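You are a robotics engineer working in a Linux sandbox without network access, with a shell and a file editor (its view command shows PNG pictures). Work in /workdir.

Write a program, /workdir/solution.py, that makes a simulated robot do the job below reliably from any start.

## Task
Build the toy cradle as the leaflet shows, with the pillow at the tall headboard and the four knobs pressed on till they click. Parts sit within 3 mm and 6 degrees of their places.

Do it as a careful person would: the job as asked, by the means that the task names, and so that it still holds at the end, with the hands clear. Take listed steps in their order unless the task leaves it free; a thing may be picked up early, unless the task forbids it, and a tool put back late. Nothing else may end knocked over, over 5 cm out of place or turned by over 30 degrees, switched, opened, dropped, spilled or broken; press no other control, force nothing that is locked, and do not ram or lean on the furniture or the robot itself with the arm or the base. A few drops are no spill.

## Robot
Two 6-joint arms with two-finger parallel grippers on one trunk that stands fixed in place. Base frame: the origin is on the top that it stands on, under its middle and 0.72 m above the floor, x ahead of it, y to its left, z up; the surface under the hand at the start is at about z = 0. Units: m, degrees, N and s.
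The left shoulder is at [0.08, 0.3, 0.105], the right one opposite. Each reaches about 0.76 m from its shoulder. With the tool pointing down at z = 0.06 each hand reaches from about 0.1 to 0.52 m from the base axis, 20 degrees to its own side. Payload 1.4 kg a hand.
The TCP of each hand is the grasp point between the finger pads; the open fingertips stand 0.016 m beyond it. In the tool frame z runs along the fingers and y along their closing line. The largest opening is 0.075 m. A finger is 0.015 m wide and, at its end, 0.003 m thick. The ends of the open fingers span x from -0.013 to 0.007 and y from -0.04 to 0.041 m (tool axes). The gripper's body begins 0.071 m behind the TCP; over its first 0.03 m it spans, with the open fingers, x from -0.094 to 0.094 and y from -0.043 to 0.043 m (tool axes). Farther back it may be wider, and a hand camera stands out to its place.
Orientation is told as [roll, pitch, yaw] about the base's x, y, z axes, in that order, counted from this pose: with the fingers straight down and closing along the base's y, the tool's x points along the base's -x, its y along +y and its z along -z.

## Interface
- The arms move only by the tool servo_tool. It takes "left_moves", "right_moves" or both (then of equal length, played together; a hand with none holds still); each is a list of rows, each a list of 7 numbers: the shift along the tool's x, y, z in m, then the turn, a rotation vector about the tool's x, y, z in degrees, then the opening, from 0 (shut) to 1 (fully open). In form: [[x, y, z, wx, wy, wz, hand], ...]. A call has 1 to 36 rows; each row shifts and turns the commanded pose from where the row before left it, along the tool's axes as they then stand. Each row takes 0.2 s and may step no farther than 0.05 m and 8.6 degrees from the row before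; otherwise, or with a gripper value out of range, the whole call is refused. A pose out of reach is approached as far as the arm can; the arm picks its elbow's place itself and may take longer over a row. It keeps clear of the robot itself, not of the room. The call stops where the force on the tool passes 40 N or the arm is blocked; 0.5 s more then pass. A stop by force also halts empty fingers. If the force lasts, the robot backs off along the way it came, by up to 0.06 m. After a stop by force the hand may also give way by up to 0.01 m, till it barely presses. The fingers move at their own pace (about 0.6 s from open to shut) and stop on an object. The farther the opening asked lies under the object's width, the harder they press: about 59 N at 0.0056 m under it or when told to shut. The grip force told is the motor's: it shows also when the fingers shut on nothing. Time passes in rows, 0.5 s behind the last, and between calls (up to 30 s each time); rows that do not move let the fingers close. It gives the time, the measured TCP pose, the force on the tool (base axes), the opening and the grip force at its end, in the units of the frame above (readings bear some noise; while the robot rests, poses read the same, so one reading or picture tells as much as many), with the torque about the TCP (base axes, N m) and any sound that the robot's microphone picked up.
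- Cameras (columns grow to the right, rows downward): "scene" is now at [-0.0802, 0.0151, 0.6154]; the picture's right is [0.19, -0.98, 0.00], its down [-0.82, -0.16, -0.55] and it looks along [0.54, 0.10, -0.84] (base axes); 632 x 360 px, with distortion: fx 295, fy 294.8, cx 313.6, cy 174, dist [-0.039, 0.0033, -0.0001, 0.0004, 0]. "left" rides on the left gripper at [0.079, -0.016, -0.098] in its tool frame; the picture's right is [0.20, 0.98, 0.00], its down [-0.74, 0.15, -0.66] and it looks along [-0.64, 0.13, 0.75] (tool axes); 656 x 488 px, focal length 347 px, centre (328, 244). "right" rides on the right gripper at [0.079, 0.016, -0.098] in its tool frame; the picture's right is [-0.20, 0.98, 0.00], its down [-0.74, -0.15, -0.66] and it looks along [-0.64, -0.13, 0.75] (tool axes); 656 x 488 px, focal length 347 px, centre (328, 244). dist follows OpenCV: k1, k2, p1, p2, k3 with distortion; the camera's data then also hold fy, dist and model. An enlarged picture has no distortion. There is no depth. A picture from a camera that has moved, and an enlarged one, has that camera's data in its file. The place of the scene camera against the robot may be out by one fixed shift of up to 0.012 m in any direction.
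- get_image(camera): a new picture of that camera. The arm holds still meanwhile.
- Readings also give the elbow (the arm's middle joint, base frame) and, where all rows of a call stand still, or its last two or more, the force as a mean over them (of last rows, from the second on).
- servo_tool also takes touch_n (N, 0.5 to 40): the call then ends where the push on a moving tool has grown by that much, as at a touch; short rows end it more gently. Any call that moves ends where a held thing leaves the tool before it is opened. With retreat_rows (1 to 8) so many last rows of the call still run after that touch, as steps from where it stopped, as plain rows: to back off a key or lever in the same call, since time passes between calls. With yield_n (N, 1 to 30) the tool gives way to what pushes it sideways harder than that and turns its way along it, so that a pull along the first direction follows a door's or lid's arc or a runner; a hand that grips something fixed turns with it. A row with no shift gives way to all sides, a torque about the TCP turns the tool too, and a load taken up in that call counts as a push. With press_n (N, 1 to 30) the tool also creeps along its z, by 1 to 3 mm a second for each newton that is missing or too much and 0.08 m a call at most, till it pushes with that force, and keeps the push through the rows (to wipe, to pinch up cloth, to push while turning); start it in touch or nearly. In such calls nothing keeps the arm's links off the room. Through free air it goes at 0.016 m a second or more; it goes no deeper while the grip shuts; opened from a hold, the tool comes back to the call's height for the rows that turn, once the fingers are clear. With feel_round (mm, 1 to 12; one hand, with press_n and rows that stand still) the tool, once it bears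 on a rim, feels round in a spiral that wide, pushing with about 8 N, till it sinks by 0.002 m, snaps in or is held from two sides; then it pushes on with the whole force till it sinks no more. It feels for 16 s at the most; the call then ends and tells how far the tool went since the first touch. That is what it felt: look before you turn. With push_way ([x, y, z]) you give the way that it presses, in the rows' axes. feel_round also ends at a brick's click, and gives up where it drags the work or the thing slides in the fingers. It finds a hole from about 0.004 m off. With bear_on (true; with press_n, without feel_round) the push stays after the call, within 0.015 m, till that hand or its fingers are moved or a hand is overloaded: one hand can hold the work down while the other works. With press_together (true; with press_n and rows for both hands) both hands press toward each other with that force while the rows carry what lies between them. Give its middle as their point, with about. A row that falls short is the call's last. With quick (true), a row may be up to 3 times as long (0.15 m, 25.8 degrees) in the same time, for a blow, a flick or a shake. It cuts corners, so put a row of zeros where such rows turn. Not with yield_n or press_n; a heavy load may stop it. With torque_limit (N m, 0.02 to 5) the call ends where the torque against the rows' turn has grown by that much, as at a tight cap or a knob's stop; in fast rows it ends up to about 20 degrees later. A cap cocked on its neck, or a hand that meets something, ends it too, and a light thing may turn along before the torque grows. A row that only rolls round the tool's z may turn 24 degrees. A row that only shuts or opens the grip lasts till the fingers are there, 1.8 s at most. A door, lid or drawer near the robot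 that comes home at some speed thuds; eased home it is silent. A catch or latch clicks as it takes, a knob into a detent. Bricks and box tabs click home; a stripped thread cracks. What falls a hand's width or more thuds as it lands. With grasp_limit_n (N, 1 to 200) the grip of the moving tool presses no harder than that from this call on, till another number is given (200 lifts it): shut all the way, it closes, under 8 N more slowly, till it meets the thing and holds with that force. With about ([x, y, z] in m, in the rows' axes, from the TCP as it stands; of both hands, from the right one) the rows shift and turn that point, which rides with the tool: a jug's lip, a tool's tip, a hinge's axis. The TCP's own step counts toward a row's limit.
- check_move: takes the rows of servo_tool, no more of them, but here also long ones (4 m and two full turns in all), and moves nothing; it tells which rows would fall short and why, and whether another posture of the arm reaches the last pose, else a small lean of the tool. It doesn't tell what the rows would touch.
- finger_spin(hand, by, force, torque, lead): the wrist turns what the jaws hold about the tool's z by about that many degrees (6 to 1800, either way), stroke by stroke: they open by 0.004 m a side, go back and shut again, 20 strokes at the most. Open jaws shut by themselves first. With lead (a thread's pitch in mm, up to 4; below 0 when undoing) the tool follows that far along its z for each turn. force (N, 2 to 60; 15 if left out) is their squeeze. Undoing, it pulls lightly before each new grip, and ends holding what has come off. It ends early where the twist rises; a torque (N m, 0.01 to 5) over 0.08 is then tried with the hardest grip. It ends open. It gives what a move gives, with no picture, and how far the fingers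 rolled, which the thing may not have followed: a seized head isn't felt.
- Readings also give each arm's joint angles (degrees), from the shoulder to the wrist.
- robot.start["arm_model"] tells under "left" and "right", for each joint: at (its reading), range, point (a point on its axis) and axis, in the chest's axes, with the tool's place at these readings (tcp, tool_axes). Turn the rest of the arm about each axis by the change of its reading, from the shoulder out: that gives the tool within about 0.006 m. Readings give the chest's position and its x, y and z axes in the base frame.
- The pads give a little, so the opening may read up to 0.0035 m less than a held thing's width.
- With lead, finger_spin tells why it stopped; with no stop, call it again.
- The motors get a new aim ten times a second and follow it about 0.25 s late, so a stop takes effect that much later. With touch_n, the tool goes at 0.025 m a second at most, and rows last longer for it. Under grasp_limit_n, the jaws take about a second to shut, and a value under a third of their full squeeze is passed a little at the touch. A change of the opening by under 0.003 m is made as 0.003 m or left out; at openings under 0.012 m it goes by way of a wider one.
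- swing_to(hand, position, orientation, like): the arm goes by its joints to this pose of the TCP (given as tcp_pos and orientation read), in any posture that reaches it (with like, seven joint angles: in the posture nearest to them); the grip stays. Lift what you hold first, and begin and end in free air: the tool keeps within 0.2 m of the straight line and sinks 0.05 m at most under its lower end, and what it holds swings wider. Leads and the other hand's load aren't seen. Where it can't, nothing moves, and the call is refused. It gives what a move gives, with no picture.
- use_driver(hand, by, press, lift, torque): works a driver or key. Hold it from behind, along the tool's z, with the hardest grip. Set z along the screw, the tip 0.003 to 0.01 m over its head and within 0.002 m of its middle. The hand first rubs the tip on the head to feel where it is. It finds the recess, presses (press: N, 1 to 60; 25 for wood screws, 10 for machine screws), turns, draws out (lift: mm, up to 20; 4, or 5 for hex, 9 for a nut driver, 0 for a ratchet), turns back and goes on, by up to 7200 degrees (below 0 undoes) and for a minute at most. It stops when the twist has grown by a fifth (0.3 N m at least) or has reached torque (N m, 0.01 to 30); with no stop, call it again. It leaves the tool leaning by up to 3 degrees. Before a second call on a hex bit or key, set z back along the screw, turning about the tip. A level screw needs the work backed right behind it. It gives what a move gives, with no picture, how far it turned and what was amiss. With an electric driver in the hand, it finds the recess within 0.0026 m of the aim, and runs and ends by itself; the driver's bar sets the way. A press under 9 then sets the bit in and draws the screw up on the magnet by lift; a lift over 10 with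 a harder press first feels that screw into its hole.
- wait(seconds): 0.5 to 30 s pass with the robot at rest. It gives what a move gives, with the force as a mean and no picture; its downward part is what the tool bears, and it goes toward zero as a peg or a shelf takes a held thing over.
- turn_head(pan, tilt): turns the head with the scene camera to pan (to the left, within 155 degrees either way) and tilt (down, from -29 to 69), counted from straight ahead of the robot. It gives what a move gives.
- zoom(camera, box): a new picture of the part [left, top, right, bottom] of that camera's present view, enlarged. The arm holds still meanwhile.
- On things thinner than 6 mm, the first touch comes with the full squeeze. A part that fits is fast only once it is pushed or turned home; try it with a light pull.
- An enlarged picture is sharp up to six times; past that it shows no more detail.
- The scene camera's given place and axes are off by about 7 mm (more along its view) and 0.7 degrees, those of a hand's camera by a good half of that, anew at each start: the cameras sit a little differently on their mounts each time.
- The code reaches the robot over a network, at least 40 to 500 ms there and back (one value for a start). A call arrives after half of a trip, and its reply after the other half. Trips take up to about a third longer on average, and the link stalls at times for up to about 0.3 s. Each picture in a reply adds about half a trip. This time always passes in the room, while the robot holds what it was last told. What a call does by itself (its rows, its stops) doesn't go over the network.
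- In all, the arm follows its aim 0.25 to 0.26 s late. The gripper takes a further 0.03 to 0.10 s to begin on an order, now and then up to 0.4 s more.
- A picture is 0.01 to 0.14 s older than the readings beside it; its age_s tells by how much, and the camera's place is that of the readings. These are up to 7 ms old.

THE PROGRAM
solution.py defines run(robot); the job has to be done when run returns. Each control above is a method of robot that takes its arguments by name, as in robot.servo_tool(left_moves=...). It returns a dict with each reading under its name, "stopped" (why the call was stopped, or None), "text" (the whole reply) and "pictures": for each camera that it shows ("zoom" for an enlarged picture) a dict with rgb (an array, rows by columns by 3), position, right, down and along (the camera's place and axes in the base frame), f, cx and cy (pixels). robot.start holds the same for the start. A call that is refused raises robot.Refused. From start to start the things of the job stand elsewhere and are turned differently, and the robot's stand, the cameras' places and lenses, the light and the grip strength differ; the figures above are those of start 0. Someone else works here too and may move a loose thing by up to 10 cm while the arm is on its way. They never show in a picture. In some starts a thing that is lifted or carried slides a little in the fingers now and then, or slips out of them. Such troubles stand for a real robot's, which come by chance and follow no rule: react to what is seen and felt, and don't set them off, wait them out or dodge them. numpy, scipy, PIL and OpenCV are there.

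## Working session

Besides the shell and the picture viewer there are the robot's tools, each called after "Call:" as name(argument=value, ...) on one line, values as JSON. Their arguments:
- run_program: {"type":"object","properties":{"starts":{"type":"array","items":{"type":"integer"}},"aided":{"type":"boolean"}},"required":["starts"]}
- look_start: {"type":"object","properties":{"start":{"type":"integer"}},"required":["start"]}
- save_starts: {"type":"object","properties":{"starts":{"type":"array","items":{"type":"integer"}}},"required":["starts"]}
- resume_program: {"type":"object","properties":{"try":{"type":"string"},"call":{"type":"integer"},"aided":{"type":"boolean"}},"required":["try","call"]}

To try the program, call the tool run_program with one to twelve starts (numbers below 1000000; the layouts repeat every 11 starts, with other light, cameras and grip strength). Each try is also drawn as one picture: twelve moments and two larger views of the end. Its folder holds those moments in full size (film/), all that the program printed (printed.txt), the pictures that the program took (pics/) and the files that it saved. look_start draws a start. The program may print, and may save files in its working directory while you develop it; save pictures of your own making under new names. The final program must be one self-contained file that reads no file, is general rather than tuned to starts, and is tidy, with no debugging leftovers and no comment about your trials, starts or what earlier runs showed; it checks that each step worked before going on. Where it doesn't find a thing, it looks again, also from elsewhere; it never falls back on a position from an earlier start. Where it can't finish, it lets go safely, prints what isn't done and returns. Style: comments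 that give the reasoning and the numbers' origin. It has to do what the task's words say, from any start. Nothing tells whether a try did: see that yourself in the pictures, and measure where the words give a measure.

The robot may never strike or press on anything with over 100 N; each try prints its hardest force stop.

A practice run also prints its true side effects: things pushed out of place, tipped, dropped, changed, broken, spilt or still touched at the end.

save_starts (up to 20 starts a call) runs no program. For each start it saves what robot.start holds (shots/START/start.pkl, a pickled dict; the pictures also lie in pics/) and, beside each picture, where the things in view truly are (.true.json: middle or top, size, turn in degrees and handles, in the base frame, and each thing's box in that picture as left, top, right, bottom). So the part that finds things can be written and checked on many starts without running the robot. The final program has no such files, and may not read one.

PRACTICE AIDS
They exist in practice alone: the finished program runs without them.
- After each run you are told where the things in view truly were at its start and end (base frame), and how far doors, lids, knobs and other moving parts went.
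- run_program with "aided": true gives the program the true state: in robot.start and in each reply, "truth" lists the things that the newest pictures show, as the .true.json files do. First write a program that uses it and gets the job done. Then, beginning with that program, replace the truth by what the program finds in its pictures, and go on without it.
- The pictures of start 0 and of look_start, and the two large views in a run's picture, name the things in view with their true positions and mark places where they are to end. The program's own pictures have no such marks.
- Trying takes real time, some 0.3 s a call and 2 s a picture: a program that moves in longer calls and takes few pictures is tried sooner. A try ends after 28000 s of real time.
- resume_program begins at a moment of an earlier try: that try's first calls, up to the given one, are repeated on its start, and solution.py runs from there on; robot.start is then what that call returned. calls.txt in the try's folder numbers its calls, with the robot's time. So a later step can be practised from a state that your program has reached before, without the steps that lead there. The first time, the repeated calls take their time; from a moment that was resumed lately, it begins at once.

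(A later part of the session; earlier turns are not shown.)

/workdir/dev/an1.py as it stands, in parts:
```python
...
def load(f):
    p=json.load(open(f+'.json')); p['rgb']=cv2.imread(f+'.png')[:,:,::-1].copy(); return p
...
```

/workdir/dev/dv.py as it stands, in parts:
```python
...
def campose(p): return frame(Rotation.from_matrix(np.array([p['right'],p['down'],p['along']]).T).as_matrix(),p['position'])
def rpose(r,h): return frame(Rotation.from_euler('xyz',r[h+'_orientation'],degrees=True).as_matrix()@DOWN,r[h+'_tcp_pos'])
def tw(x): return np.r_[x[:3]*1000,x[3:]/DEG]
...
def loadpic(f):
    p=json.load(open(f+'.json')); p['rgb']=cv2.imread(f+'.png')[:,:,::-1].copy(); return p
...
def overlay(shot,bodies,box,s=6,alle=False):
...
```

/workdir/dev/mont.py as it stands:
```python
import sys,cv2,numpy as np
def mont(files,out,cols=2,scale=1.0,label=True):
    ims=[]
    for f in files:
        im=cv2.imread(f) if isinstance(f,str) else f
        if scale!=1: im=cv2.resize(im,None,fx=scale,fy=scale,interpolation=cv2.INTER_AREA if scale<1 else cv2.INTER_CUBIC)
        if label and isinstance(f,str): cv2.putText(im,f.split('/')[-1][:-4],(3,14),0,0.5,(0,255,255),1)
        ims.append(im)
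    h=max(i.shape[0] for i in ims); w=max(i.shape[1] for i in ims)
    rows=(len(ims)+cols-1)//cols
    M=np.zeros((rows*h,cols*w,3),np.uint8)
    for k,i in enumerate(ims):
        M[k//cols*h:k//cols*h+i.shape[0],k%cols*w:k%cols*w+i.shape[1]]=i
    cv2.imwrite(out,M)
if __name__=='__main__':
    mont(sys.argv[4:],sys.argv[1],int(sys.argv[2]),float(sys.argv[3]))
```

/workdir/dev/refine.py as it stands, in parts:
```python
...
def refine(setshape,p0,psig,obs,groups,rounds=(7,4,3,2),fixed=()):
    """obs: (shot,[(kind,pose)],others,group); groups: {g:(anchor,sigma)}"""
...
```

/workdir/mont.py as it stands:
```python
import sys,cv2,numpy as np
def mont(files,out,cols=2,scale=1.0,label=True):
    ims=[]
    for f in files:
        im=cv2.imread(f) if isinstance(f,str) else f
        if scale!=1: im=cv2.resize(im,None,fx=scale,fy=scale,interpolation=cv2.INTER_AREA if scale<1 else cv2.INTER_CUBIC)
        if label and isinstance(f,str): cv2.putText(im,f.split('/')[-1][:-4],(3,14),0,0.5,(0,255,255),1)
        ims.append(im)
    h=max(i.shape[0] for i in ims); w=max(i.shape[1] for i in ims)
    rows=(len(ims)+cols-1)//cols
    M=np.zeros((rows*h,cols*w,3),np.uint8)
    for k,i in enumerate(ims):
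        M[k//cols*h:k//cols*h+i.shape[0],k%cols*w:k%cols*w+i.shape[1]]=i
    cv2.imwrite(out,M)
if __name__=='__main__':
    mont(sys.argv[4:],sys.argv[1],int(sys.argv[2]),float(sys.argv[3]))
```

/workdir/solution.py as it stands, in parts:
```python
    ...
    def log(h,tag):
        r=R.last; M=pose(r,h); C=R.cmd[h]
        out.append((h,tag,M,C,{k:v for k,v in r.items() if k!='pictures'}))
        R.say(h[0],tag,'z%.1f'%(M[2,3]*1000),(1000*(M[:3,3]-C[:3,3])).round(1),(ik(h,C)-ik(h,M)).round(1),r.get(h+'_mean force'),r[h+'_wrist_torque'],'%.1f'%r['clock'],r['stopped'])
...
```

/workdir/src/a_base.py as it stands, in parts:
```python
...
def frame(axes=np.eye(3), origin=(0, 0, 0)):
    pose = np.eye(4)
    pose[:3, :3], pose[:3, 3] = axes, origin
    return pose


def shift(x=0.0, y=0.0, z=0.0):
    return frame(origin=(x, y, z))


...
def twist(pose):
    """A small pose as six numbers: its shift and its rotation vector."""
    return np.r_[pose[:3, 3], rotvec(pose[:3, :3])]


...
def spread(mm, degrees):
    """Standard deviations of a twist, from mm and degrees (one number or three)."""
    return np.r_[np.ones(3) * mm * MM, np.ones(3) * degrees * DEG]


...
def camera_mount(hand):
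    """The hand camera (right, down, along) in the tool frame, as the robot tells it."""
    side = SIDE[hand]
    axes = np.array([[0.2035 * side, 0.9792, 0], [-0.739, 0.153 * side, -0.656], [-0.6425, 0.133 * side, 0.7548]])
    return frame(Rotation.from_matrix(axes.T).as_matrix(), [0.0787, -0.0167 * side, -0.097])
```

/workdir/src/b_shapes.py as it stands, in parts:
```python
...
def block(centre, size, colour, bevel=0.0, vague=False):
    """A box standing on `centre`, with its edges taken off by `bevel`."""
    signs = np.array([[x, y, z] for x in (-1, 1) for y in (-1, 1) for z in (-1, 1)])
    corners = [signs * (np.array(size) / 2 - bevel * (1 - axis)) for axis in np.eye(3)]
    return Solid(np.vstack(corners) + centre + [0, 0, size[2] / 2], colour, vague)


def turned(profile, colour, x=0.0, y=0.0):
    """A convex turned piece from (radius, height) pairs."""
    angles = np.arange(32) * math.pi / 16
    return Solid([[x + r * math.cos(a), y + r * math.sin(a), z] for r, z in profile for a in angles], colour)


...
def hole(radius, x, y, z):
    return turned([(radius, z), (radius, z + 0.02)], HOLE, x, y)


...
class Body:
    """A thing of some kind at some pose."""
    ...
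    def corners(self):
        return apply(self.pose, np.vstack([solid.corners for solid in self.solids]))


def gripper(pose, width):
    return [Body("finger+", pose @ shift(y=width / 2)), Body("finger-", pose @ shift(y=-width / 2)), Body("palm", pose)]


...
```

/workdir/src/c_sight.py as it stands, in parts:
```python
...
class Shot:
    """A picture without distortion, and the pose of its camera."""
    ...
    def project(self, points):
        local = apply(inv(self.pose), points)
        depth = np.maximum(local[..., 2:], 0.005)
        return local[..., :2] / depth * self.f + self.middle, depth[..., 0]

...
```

View /workdir/tmp/a.png

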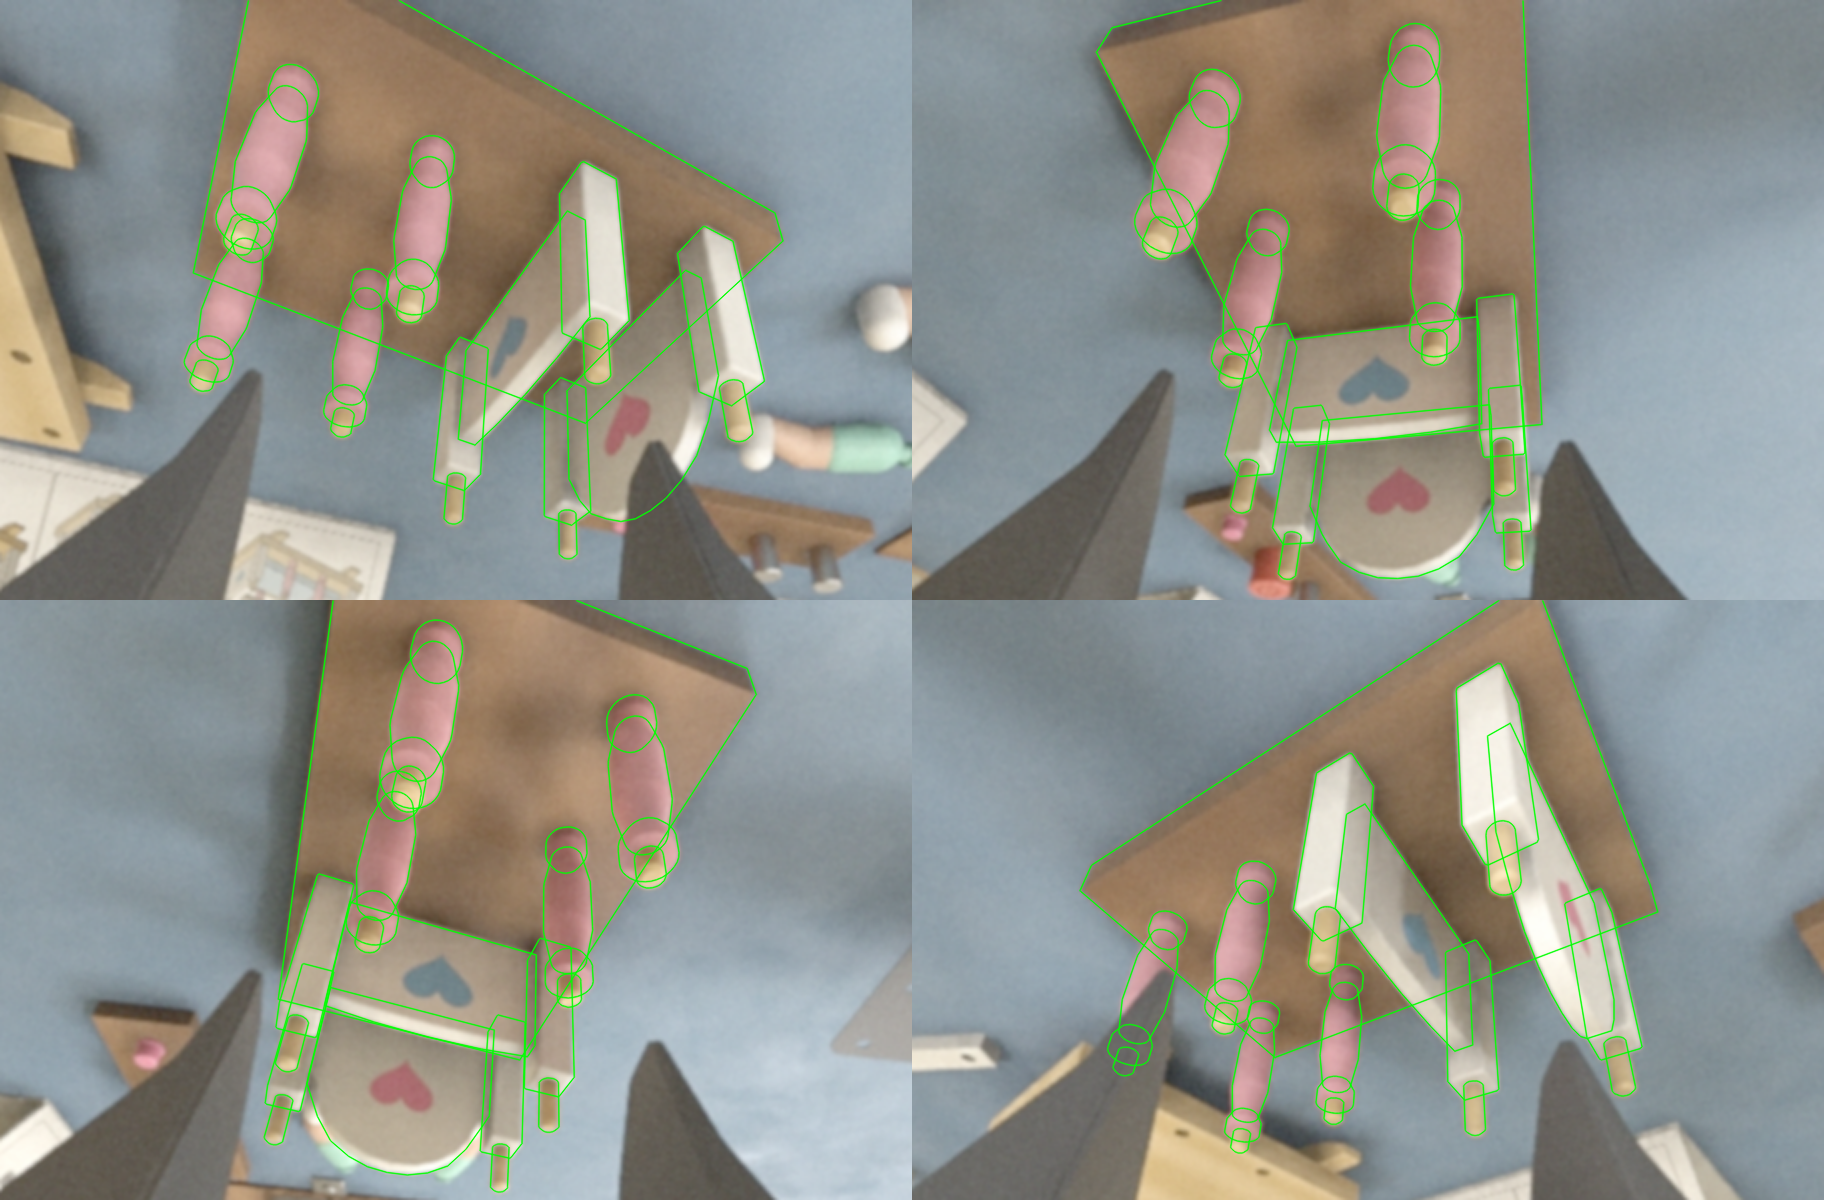

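```bash
cd /workdir && cat > dev/t5.py <<'E'
exec(open('/workdir/dev/dv.py').read()); exec(open('/workdir/dev/refine.py').read())
L=pickle.load(open('runs/007_start0/log.pkl','rb'))
print([(i,p['cam'],p['tag'],p['box'] is not None) for i,p in enumerate(L)])
Z=loadpic('runs/003_start0/pics/009_zoom'); Zr=loadpic('runs/003_start0/pics/008_zoom')
KN=[(0.367,-0.189),(0.314,-0.223),(0.427,-0.188),(0.322,-0.271)]
obs=[];groups={}
def add(p,B,O,sig,sub=spread([1.5,1.5,.7],[.3,.3,.3])):
    s=Shot(p,campose(p)); A=rpose(p['read'],p['cam']) if 'read' in p else campose(p)
    f=Fit([s],B,O,A,sig); print(f.support,tw(f.twist))
    s.pose=inv(f.move)@s.pose
    O=[Body(b.kind,inv(f.move)@b.pose) for b in O]
    for b in B:
        g=len(obs); f=Fit([s],[b],O+[x for x in B if x is not b],b.pose,sub)
        if f.support[0]>0.4 and len(f.found[0])>15: obs.append((s,[(b.kind,b.pose)],O+[x for x in B if x is not b],g)); groups[g]=(b.pose,sub,f.twist)
B=[Body('knob',shift(x,y,0)) for x,y in KN]
for p in L[:3]: add(p,B,gripper(rpose(p['read'],'right'),p['read']['right_width']),spread(5,[1.5,1.5,3]))
add(Z,B,[],spread(8,.7))
def sk(p):
    r0,z1,r1,z2,r2,z3,z4,r5,z5,r6=p
    SHAPES['knob']=[turned([(r0,0),(r0,z1),(r1,z2)],PINK),turned([(r1,z2),(r2,z3),(r2,z4),(r5,z5),(r6,24)],PINK)]
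p,T,mv=refine(sk,[8.5,7,7.5,9.5,10,14,18,8,22,4],[1,2,1,2,.2,2,2,1,1,2],obs,groups,rounds=(4,3,2))
out=[]
for s,bs,_,g in obs:
    b=Body('knob',mv(g,T[g])@bs[0][1]); u=s.project(b.corners())[0]; c=u.mean(0); r=np.ptp(u,axis=0).max()*.7
    if r>24 and c.min()>r: out.append(cv2.resize(overlay(s,[b],(*(c-r),*(c+r)),6),(300,300)))
obs=[];groups={}
M=Body('mattress',frame(rz(175),[0.378,-0.371,0]))
for p in L:
    if p['cam']=='right' and p['read']['right_width']>0.07 and p['box'] is None: add(p,[M],gripper(rpose(p['read'],'right'),p['read']['right_width']),spread(5,[1.5,1.5,3]),spread([1.5,1.5,1.5],[.5,.5,.5]))
add(Z,[M],[],spread(8,.7),spread([1.5,1.5,3],[.5,.5,.5]))
def sm(p):
    h,b,x,l,w,b2,W=p
    SHAPES['mattress']=[block((0,0,0),(148,W,h),FOAM,b),block((x,0,h),(l,w,26-h),WHITE,b2)]
p,T,mv=refine(sm,[16,2.5,52,34,46,2.5,58],[2,1,2,2,2,1,.3],obs,groups,rounds=(5,3,2))
for s,bs,_,g in obs:
    b=Body('mattress',mv(g,T[g])@bs[0][1]); u=s.project(b.corners())[0]; lo=np.maximum(u.min(0)-8,0); r=min(330,np.ptp(u,axis=0).max()+16); out.append(cv2.resize(overlay(s,[b],(*lo,*(lo+r)),3),(300,300)))
for k in (1,5,7): out.append(cv2.resize(cv2.imread(f'shots/{k}/pics/000_left.png')[:300,:300],(300,300)))
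mont(out,'tmp/a.png',6,1)
obs=[];groups={}
R=Body('rail',frame(rz(67),[0.197,-0.204,0]))
for p in L:
    if p['cam']=='right' and 0.02<p['read']['right_width']<0.05 and p['box'] is None and p['read']['clock']>60: add(p,[R],gripper(rpose(p['read'],'right'),p['read']['right_width']),spread(5,[1.5,1.5,3]))
add(Zr,[R],[],spread(8,.7),spread([1.5,1.5,3],[.5,.5,.5]))
def sr(p): SHAPES['rail']=[block((0,0,0),(p[0],p[1],p[2]),WHITE)]+[hole(p[3],x,0,p[2]) for x in HOLE_X]
refine(sr,[190,16,10,3.9],[1,1,1,1],obs,groups,rounds=(3,2))
E
time python3 dev/t5.py
```

```text
[(0, 'right', 'knobpre', False), (1, 'right', 'knobpre', False), (2, 'right', 'knobat', False), (3, 'right', 'knobheld', False), (4, 'left', 'knob', True), (5, 'left', 'knob', True), (6, 'left', 'knob', True), (7, 'right', 'matpre', False), (8, 'right', 'matpre', False), (9, 'right', 'matat', False), (10, 'right', 'matheld', False), (11, 'left', 'mat', True), (12, 'left', 'mat', True), (13, 'left', 'mat', True), (14, 'right', 'railpre', False), (15, 'right', 'railpre', False), (16, 'right', 'railat', False), (17, 'right', 'railheld', False), (18, 'left', 'rail', True), (19, 'left', 'rail', True), (20, 'left', 'rail', True), (21, 'left', 'grip', True), (22, 'left', 'grip', True), (23, 'left', 'grip', True), (24, 'left', 'grip', True)]
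[0.9696969696969697] [-4.61 -3.1   2.06  0.46  0.96  0.15]
[0.9932432432432432] [-3.88 -2.62  2.6   0.57  0.8   0.12]
[0.9810126582278481] [-3.77 -2.    2.33  0.58  0.77  0.03]
[1.0] [ -0.62  -8.46 -17.77   0.28  -0.39  -0.56]
4 796 mad px 0.18 [ 8.44  8.08  7.81  8.91  9.92 13.   18.81  8.87 20.64  3.94]
3 798 mad px 0.17 [ 8.43  7.21  8.16  8.46  9.93 13.14 18.81  8.9  20.63  3.98]
2 801 mad px 0.17 [ 8.43  7.11  8.38  7.92  9.95 13.43 18.81  8.82 20.72  4.01]
sd [0.04 1.91 0.22 0.67 0.04 0.27 0.16 0.18 0.22 0.22]
[0.968421052631579] [-2.34 -0.58  4.23  1.01  0.52  0.42]
[0.68] [-0.92 -0.93  0.26  1.24  1.72  0.43]
[0.8731563421828908] [-2.41 -0.57  3.63  1.21  0.76  0.48]
[0.9479553903345725] [ 4.14 12.18 -3.95  1.43 -0.12 -0.87]
5 788 mad px 0.25 [14.72  2.64 52.77 33.53 46.12  3.22 57.91]
3 785 mad px 0.26 [14.84  2.59 52.81 33.56 46.28  3.18 57.93]
2 771 mad px 0.22 [15.14  2.6  52.76 33.55 46.26  2.96 57.95]
sd [0.28 0.23 0.14 0.25 0.17 0.18 0.12]
[1.0] [-3.14 -3.55  0.86 -0.27  1.06 -0.05]
[0.9955357142857143] [-2.58 -3.73  0.82 -0.49  1.17  0.24]
[0.991869918699187] [-2.77 -2.99  0.19 -0.08  1.26 -0.02]
[1.0] [ -7.75  -7.2  -17.14   0.27  -0.03  -0.96]
3 752 mad px 0.09 [190.07  16.11   9.65   3.78]
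2 890 mad px 0.08 [190.14  16.1    9.65   3.77]
sd [0.25 0.07 0.18 0.03]
real	0m3.788s
user	0m3.889s
sys	0m0.183s
```

View /workdir/tmp/a.png

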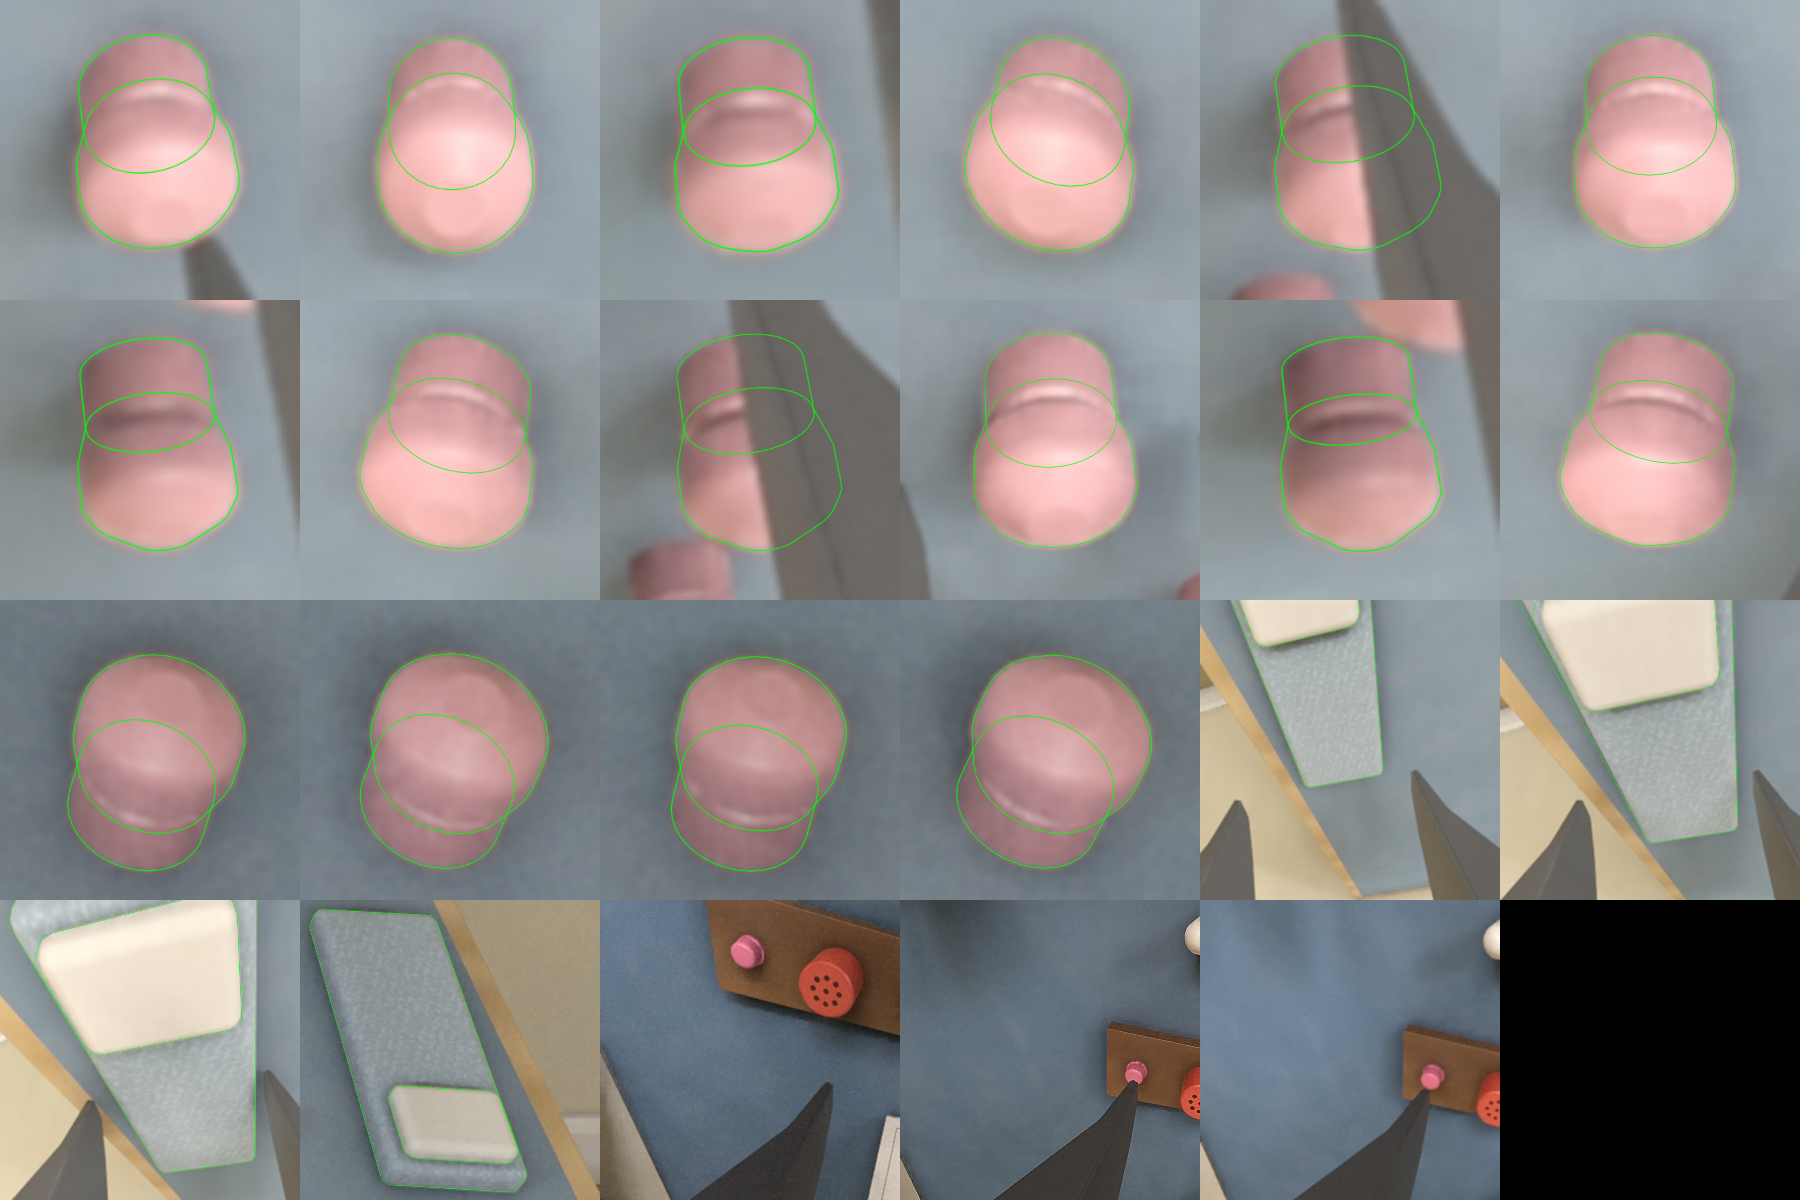

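```bash
cd /workdir && cat > dev/t6.py <<'E'
exec(open('/workdir/dev/dv.py').read())
for r in('005','007'):
  L=pickle.load(open(f'runs/{r}_start0/log.pkl','rb'))
  for h in SIDE:
    X=np.array([tw(twist(inv(camera_mount(h))@inv(rpose(p['read'],h))@campose(p))) for p in L if p['cam']==h])
    if len(X): print(r,h,len(X),X.mean(0),X.std(0),abs(X-X.mean(0)).max(0))
for k in range(11):
    S=pickle.load(open(f'shots/{k}/start.pkl','rb')); p=S['pictures']['scene']
    print(k,p['position'],p['f'],p.get('fy'),p['cx'],p['cy'],p['rgb'].shape,[S['pictures'][h]['f'] for h in SIDE],S['head pan, tilt'],S['left_tcp_pos'],S['right_tcp_pos'])
E
python3 dev/t6.py; grep -n -i -E "sound|click|thud" runs/007_start0/calls.txt | head -5; sed -n 1,4p runs/007_start0/calls.txt | cut -c1-300; cat runs/007_start0/printed.txt | head -5 | cut -c1-300
```

```text
005 left 20 [ 0.13  0.28 -0.62 -0.08  0.02 -0.04] [0.28 0.24 0.3  0.04 0.04 0.05] [0.61 0.73 0.58 0.06 0.08 0.1 ]
005 right 8 [-0.26  0.17  0.08 -0.03  0.05 -0.09] [0.33 0.1  0.11 0.03 0.06 0.02] [0.58 0.14 0.18 0.05 0.11 0.04]
007 left 13 [-0.13  0.13 -0.53 -0.12  0.03  0.04] [0.21 0.24 0.14 0.03 0.04 0.03] [0.36 0.46 0.33 0.05 0.07 0.04]
007 right 12 [ 0.16  0.15 -0.02 -0.07 -0.   -0.07] [0.16 0.2  0.22 0.05 0.04 0.02] [0.33 0.43 0.35 0.08 0.08 0.05]
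0 [-0.08  0.02  0.62] 295.0 294.8 313.6 174.0 (360, 632, 3) [347.0, 347.0] [10.7, 56.8] [0.3977, 0.2939, 0.1144] [0.3976, -0.2943, 0.1216]
1 [-0.09 -0.04  0.61] 278.3 278.0 313.6 174.0 (360, 632, 3) [347.0, 347.0] [-30.2, 58.0] [0.398, 0.2939, 0.1144] [0.398, -0.2953, 0.1218]
2 [-0.08  0.01  0.62] 277.3 277.1 313.6 174.0 (360, 632, 3) [347.0, 347.0] [7.5, 54.5] [0.3981, 0.2939, 0.1146] [0.3979, -0.2954, 0.122]
3 [-0.08  0.02  0.62] 303.9 303.6 313.6 174.0 (360, 632, 3) [347.0, 347.0] [10.8, 54.5] [0.3977, 0.2949, 0.1135] [0.3978, -0.2949, 0.1216]
4 [-0.07 -0.01  0.62] 265.8 265.5 313.6 174.0 (360, 632, 3) [347.0, 347.0] [-9.6, 51.4] [0.3972, 0.2941, 0.1146] [0.3977, -0.2943, 0.1221]
5 [-0.08 -0.04  0.63] 244.6 244.4 313.6 174.0 (360, 632, 3) [347.0, 347.0] [-25.8, 48.2] [0.3977, 0.2943, 0.1157] [0.1865, -0.6298, 0.1182]
6 [-0.08 -0.    0.62] 253.7 253.5 313.6 174.0 (360, 632, 3) [347.0, 347.0] [-2.7, 54.5] [0.3969, 0.2949, 0.1134] [0.3982, -0.2943, 0.1218]
7 [-0.08 -0.01  0.62] 314.1 313.8 313.6 174.0 (360, 632, 3) [347.0, 347.0] [-8.4, 54.1] [0.3978, 0.2946, 0.1135] [0.3987, -0.2941, 0.1216]
8 [-0.09  0.01  0.61] 244.0 243.8 313.6 174.0 (360, 632, 3) [347.0, 347.0] [6.0, 61.0] [0.3979, 0.2947, 0.1156] [0.3975, -0.2952, 0.1229]
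9 [-0.07  0.01  0.63] 245.9 245.7 313.6 174.0 (360, 632, 3) [347.0, 347.0] [7.2, 50.0] [0.398, 0.2936, 0.1156] [0.3982, -0.2949, 0.122]
10 [-0.1   0.02  0.6 ] 267.7 267.5 313.6 174.0 (360, 632, 3) [347.0, 347.0] [15.3, 66.6] [0.3977, 0.2948, 0.1064] [0.3986, -0.2943, 0.1215]
1 2.8 s servo_tool
2 4.9 s servo_tool
3 6.7 s servo_tool
4 7.7 s servo_tool
```

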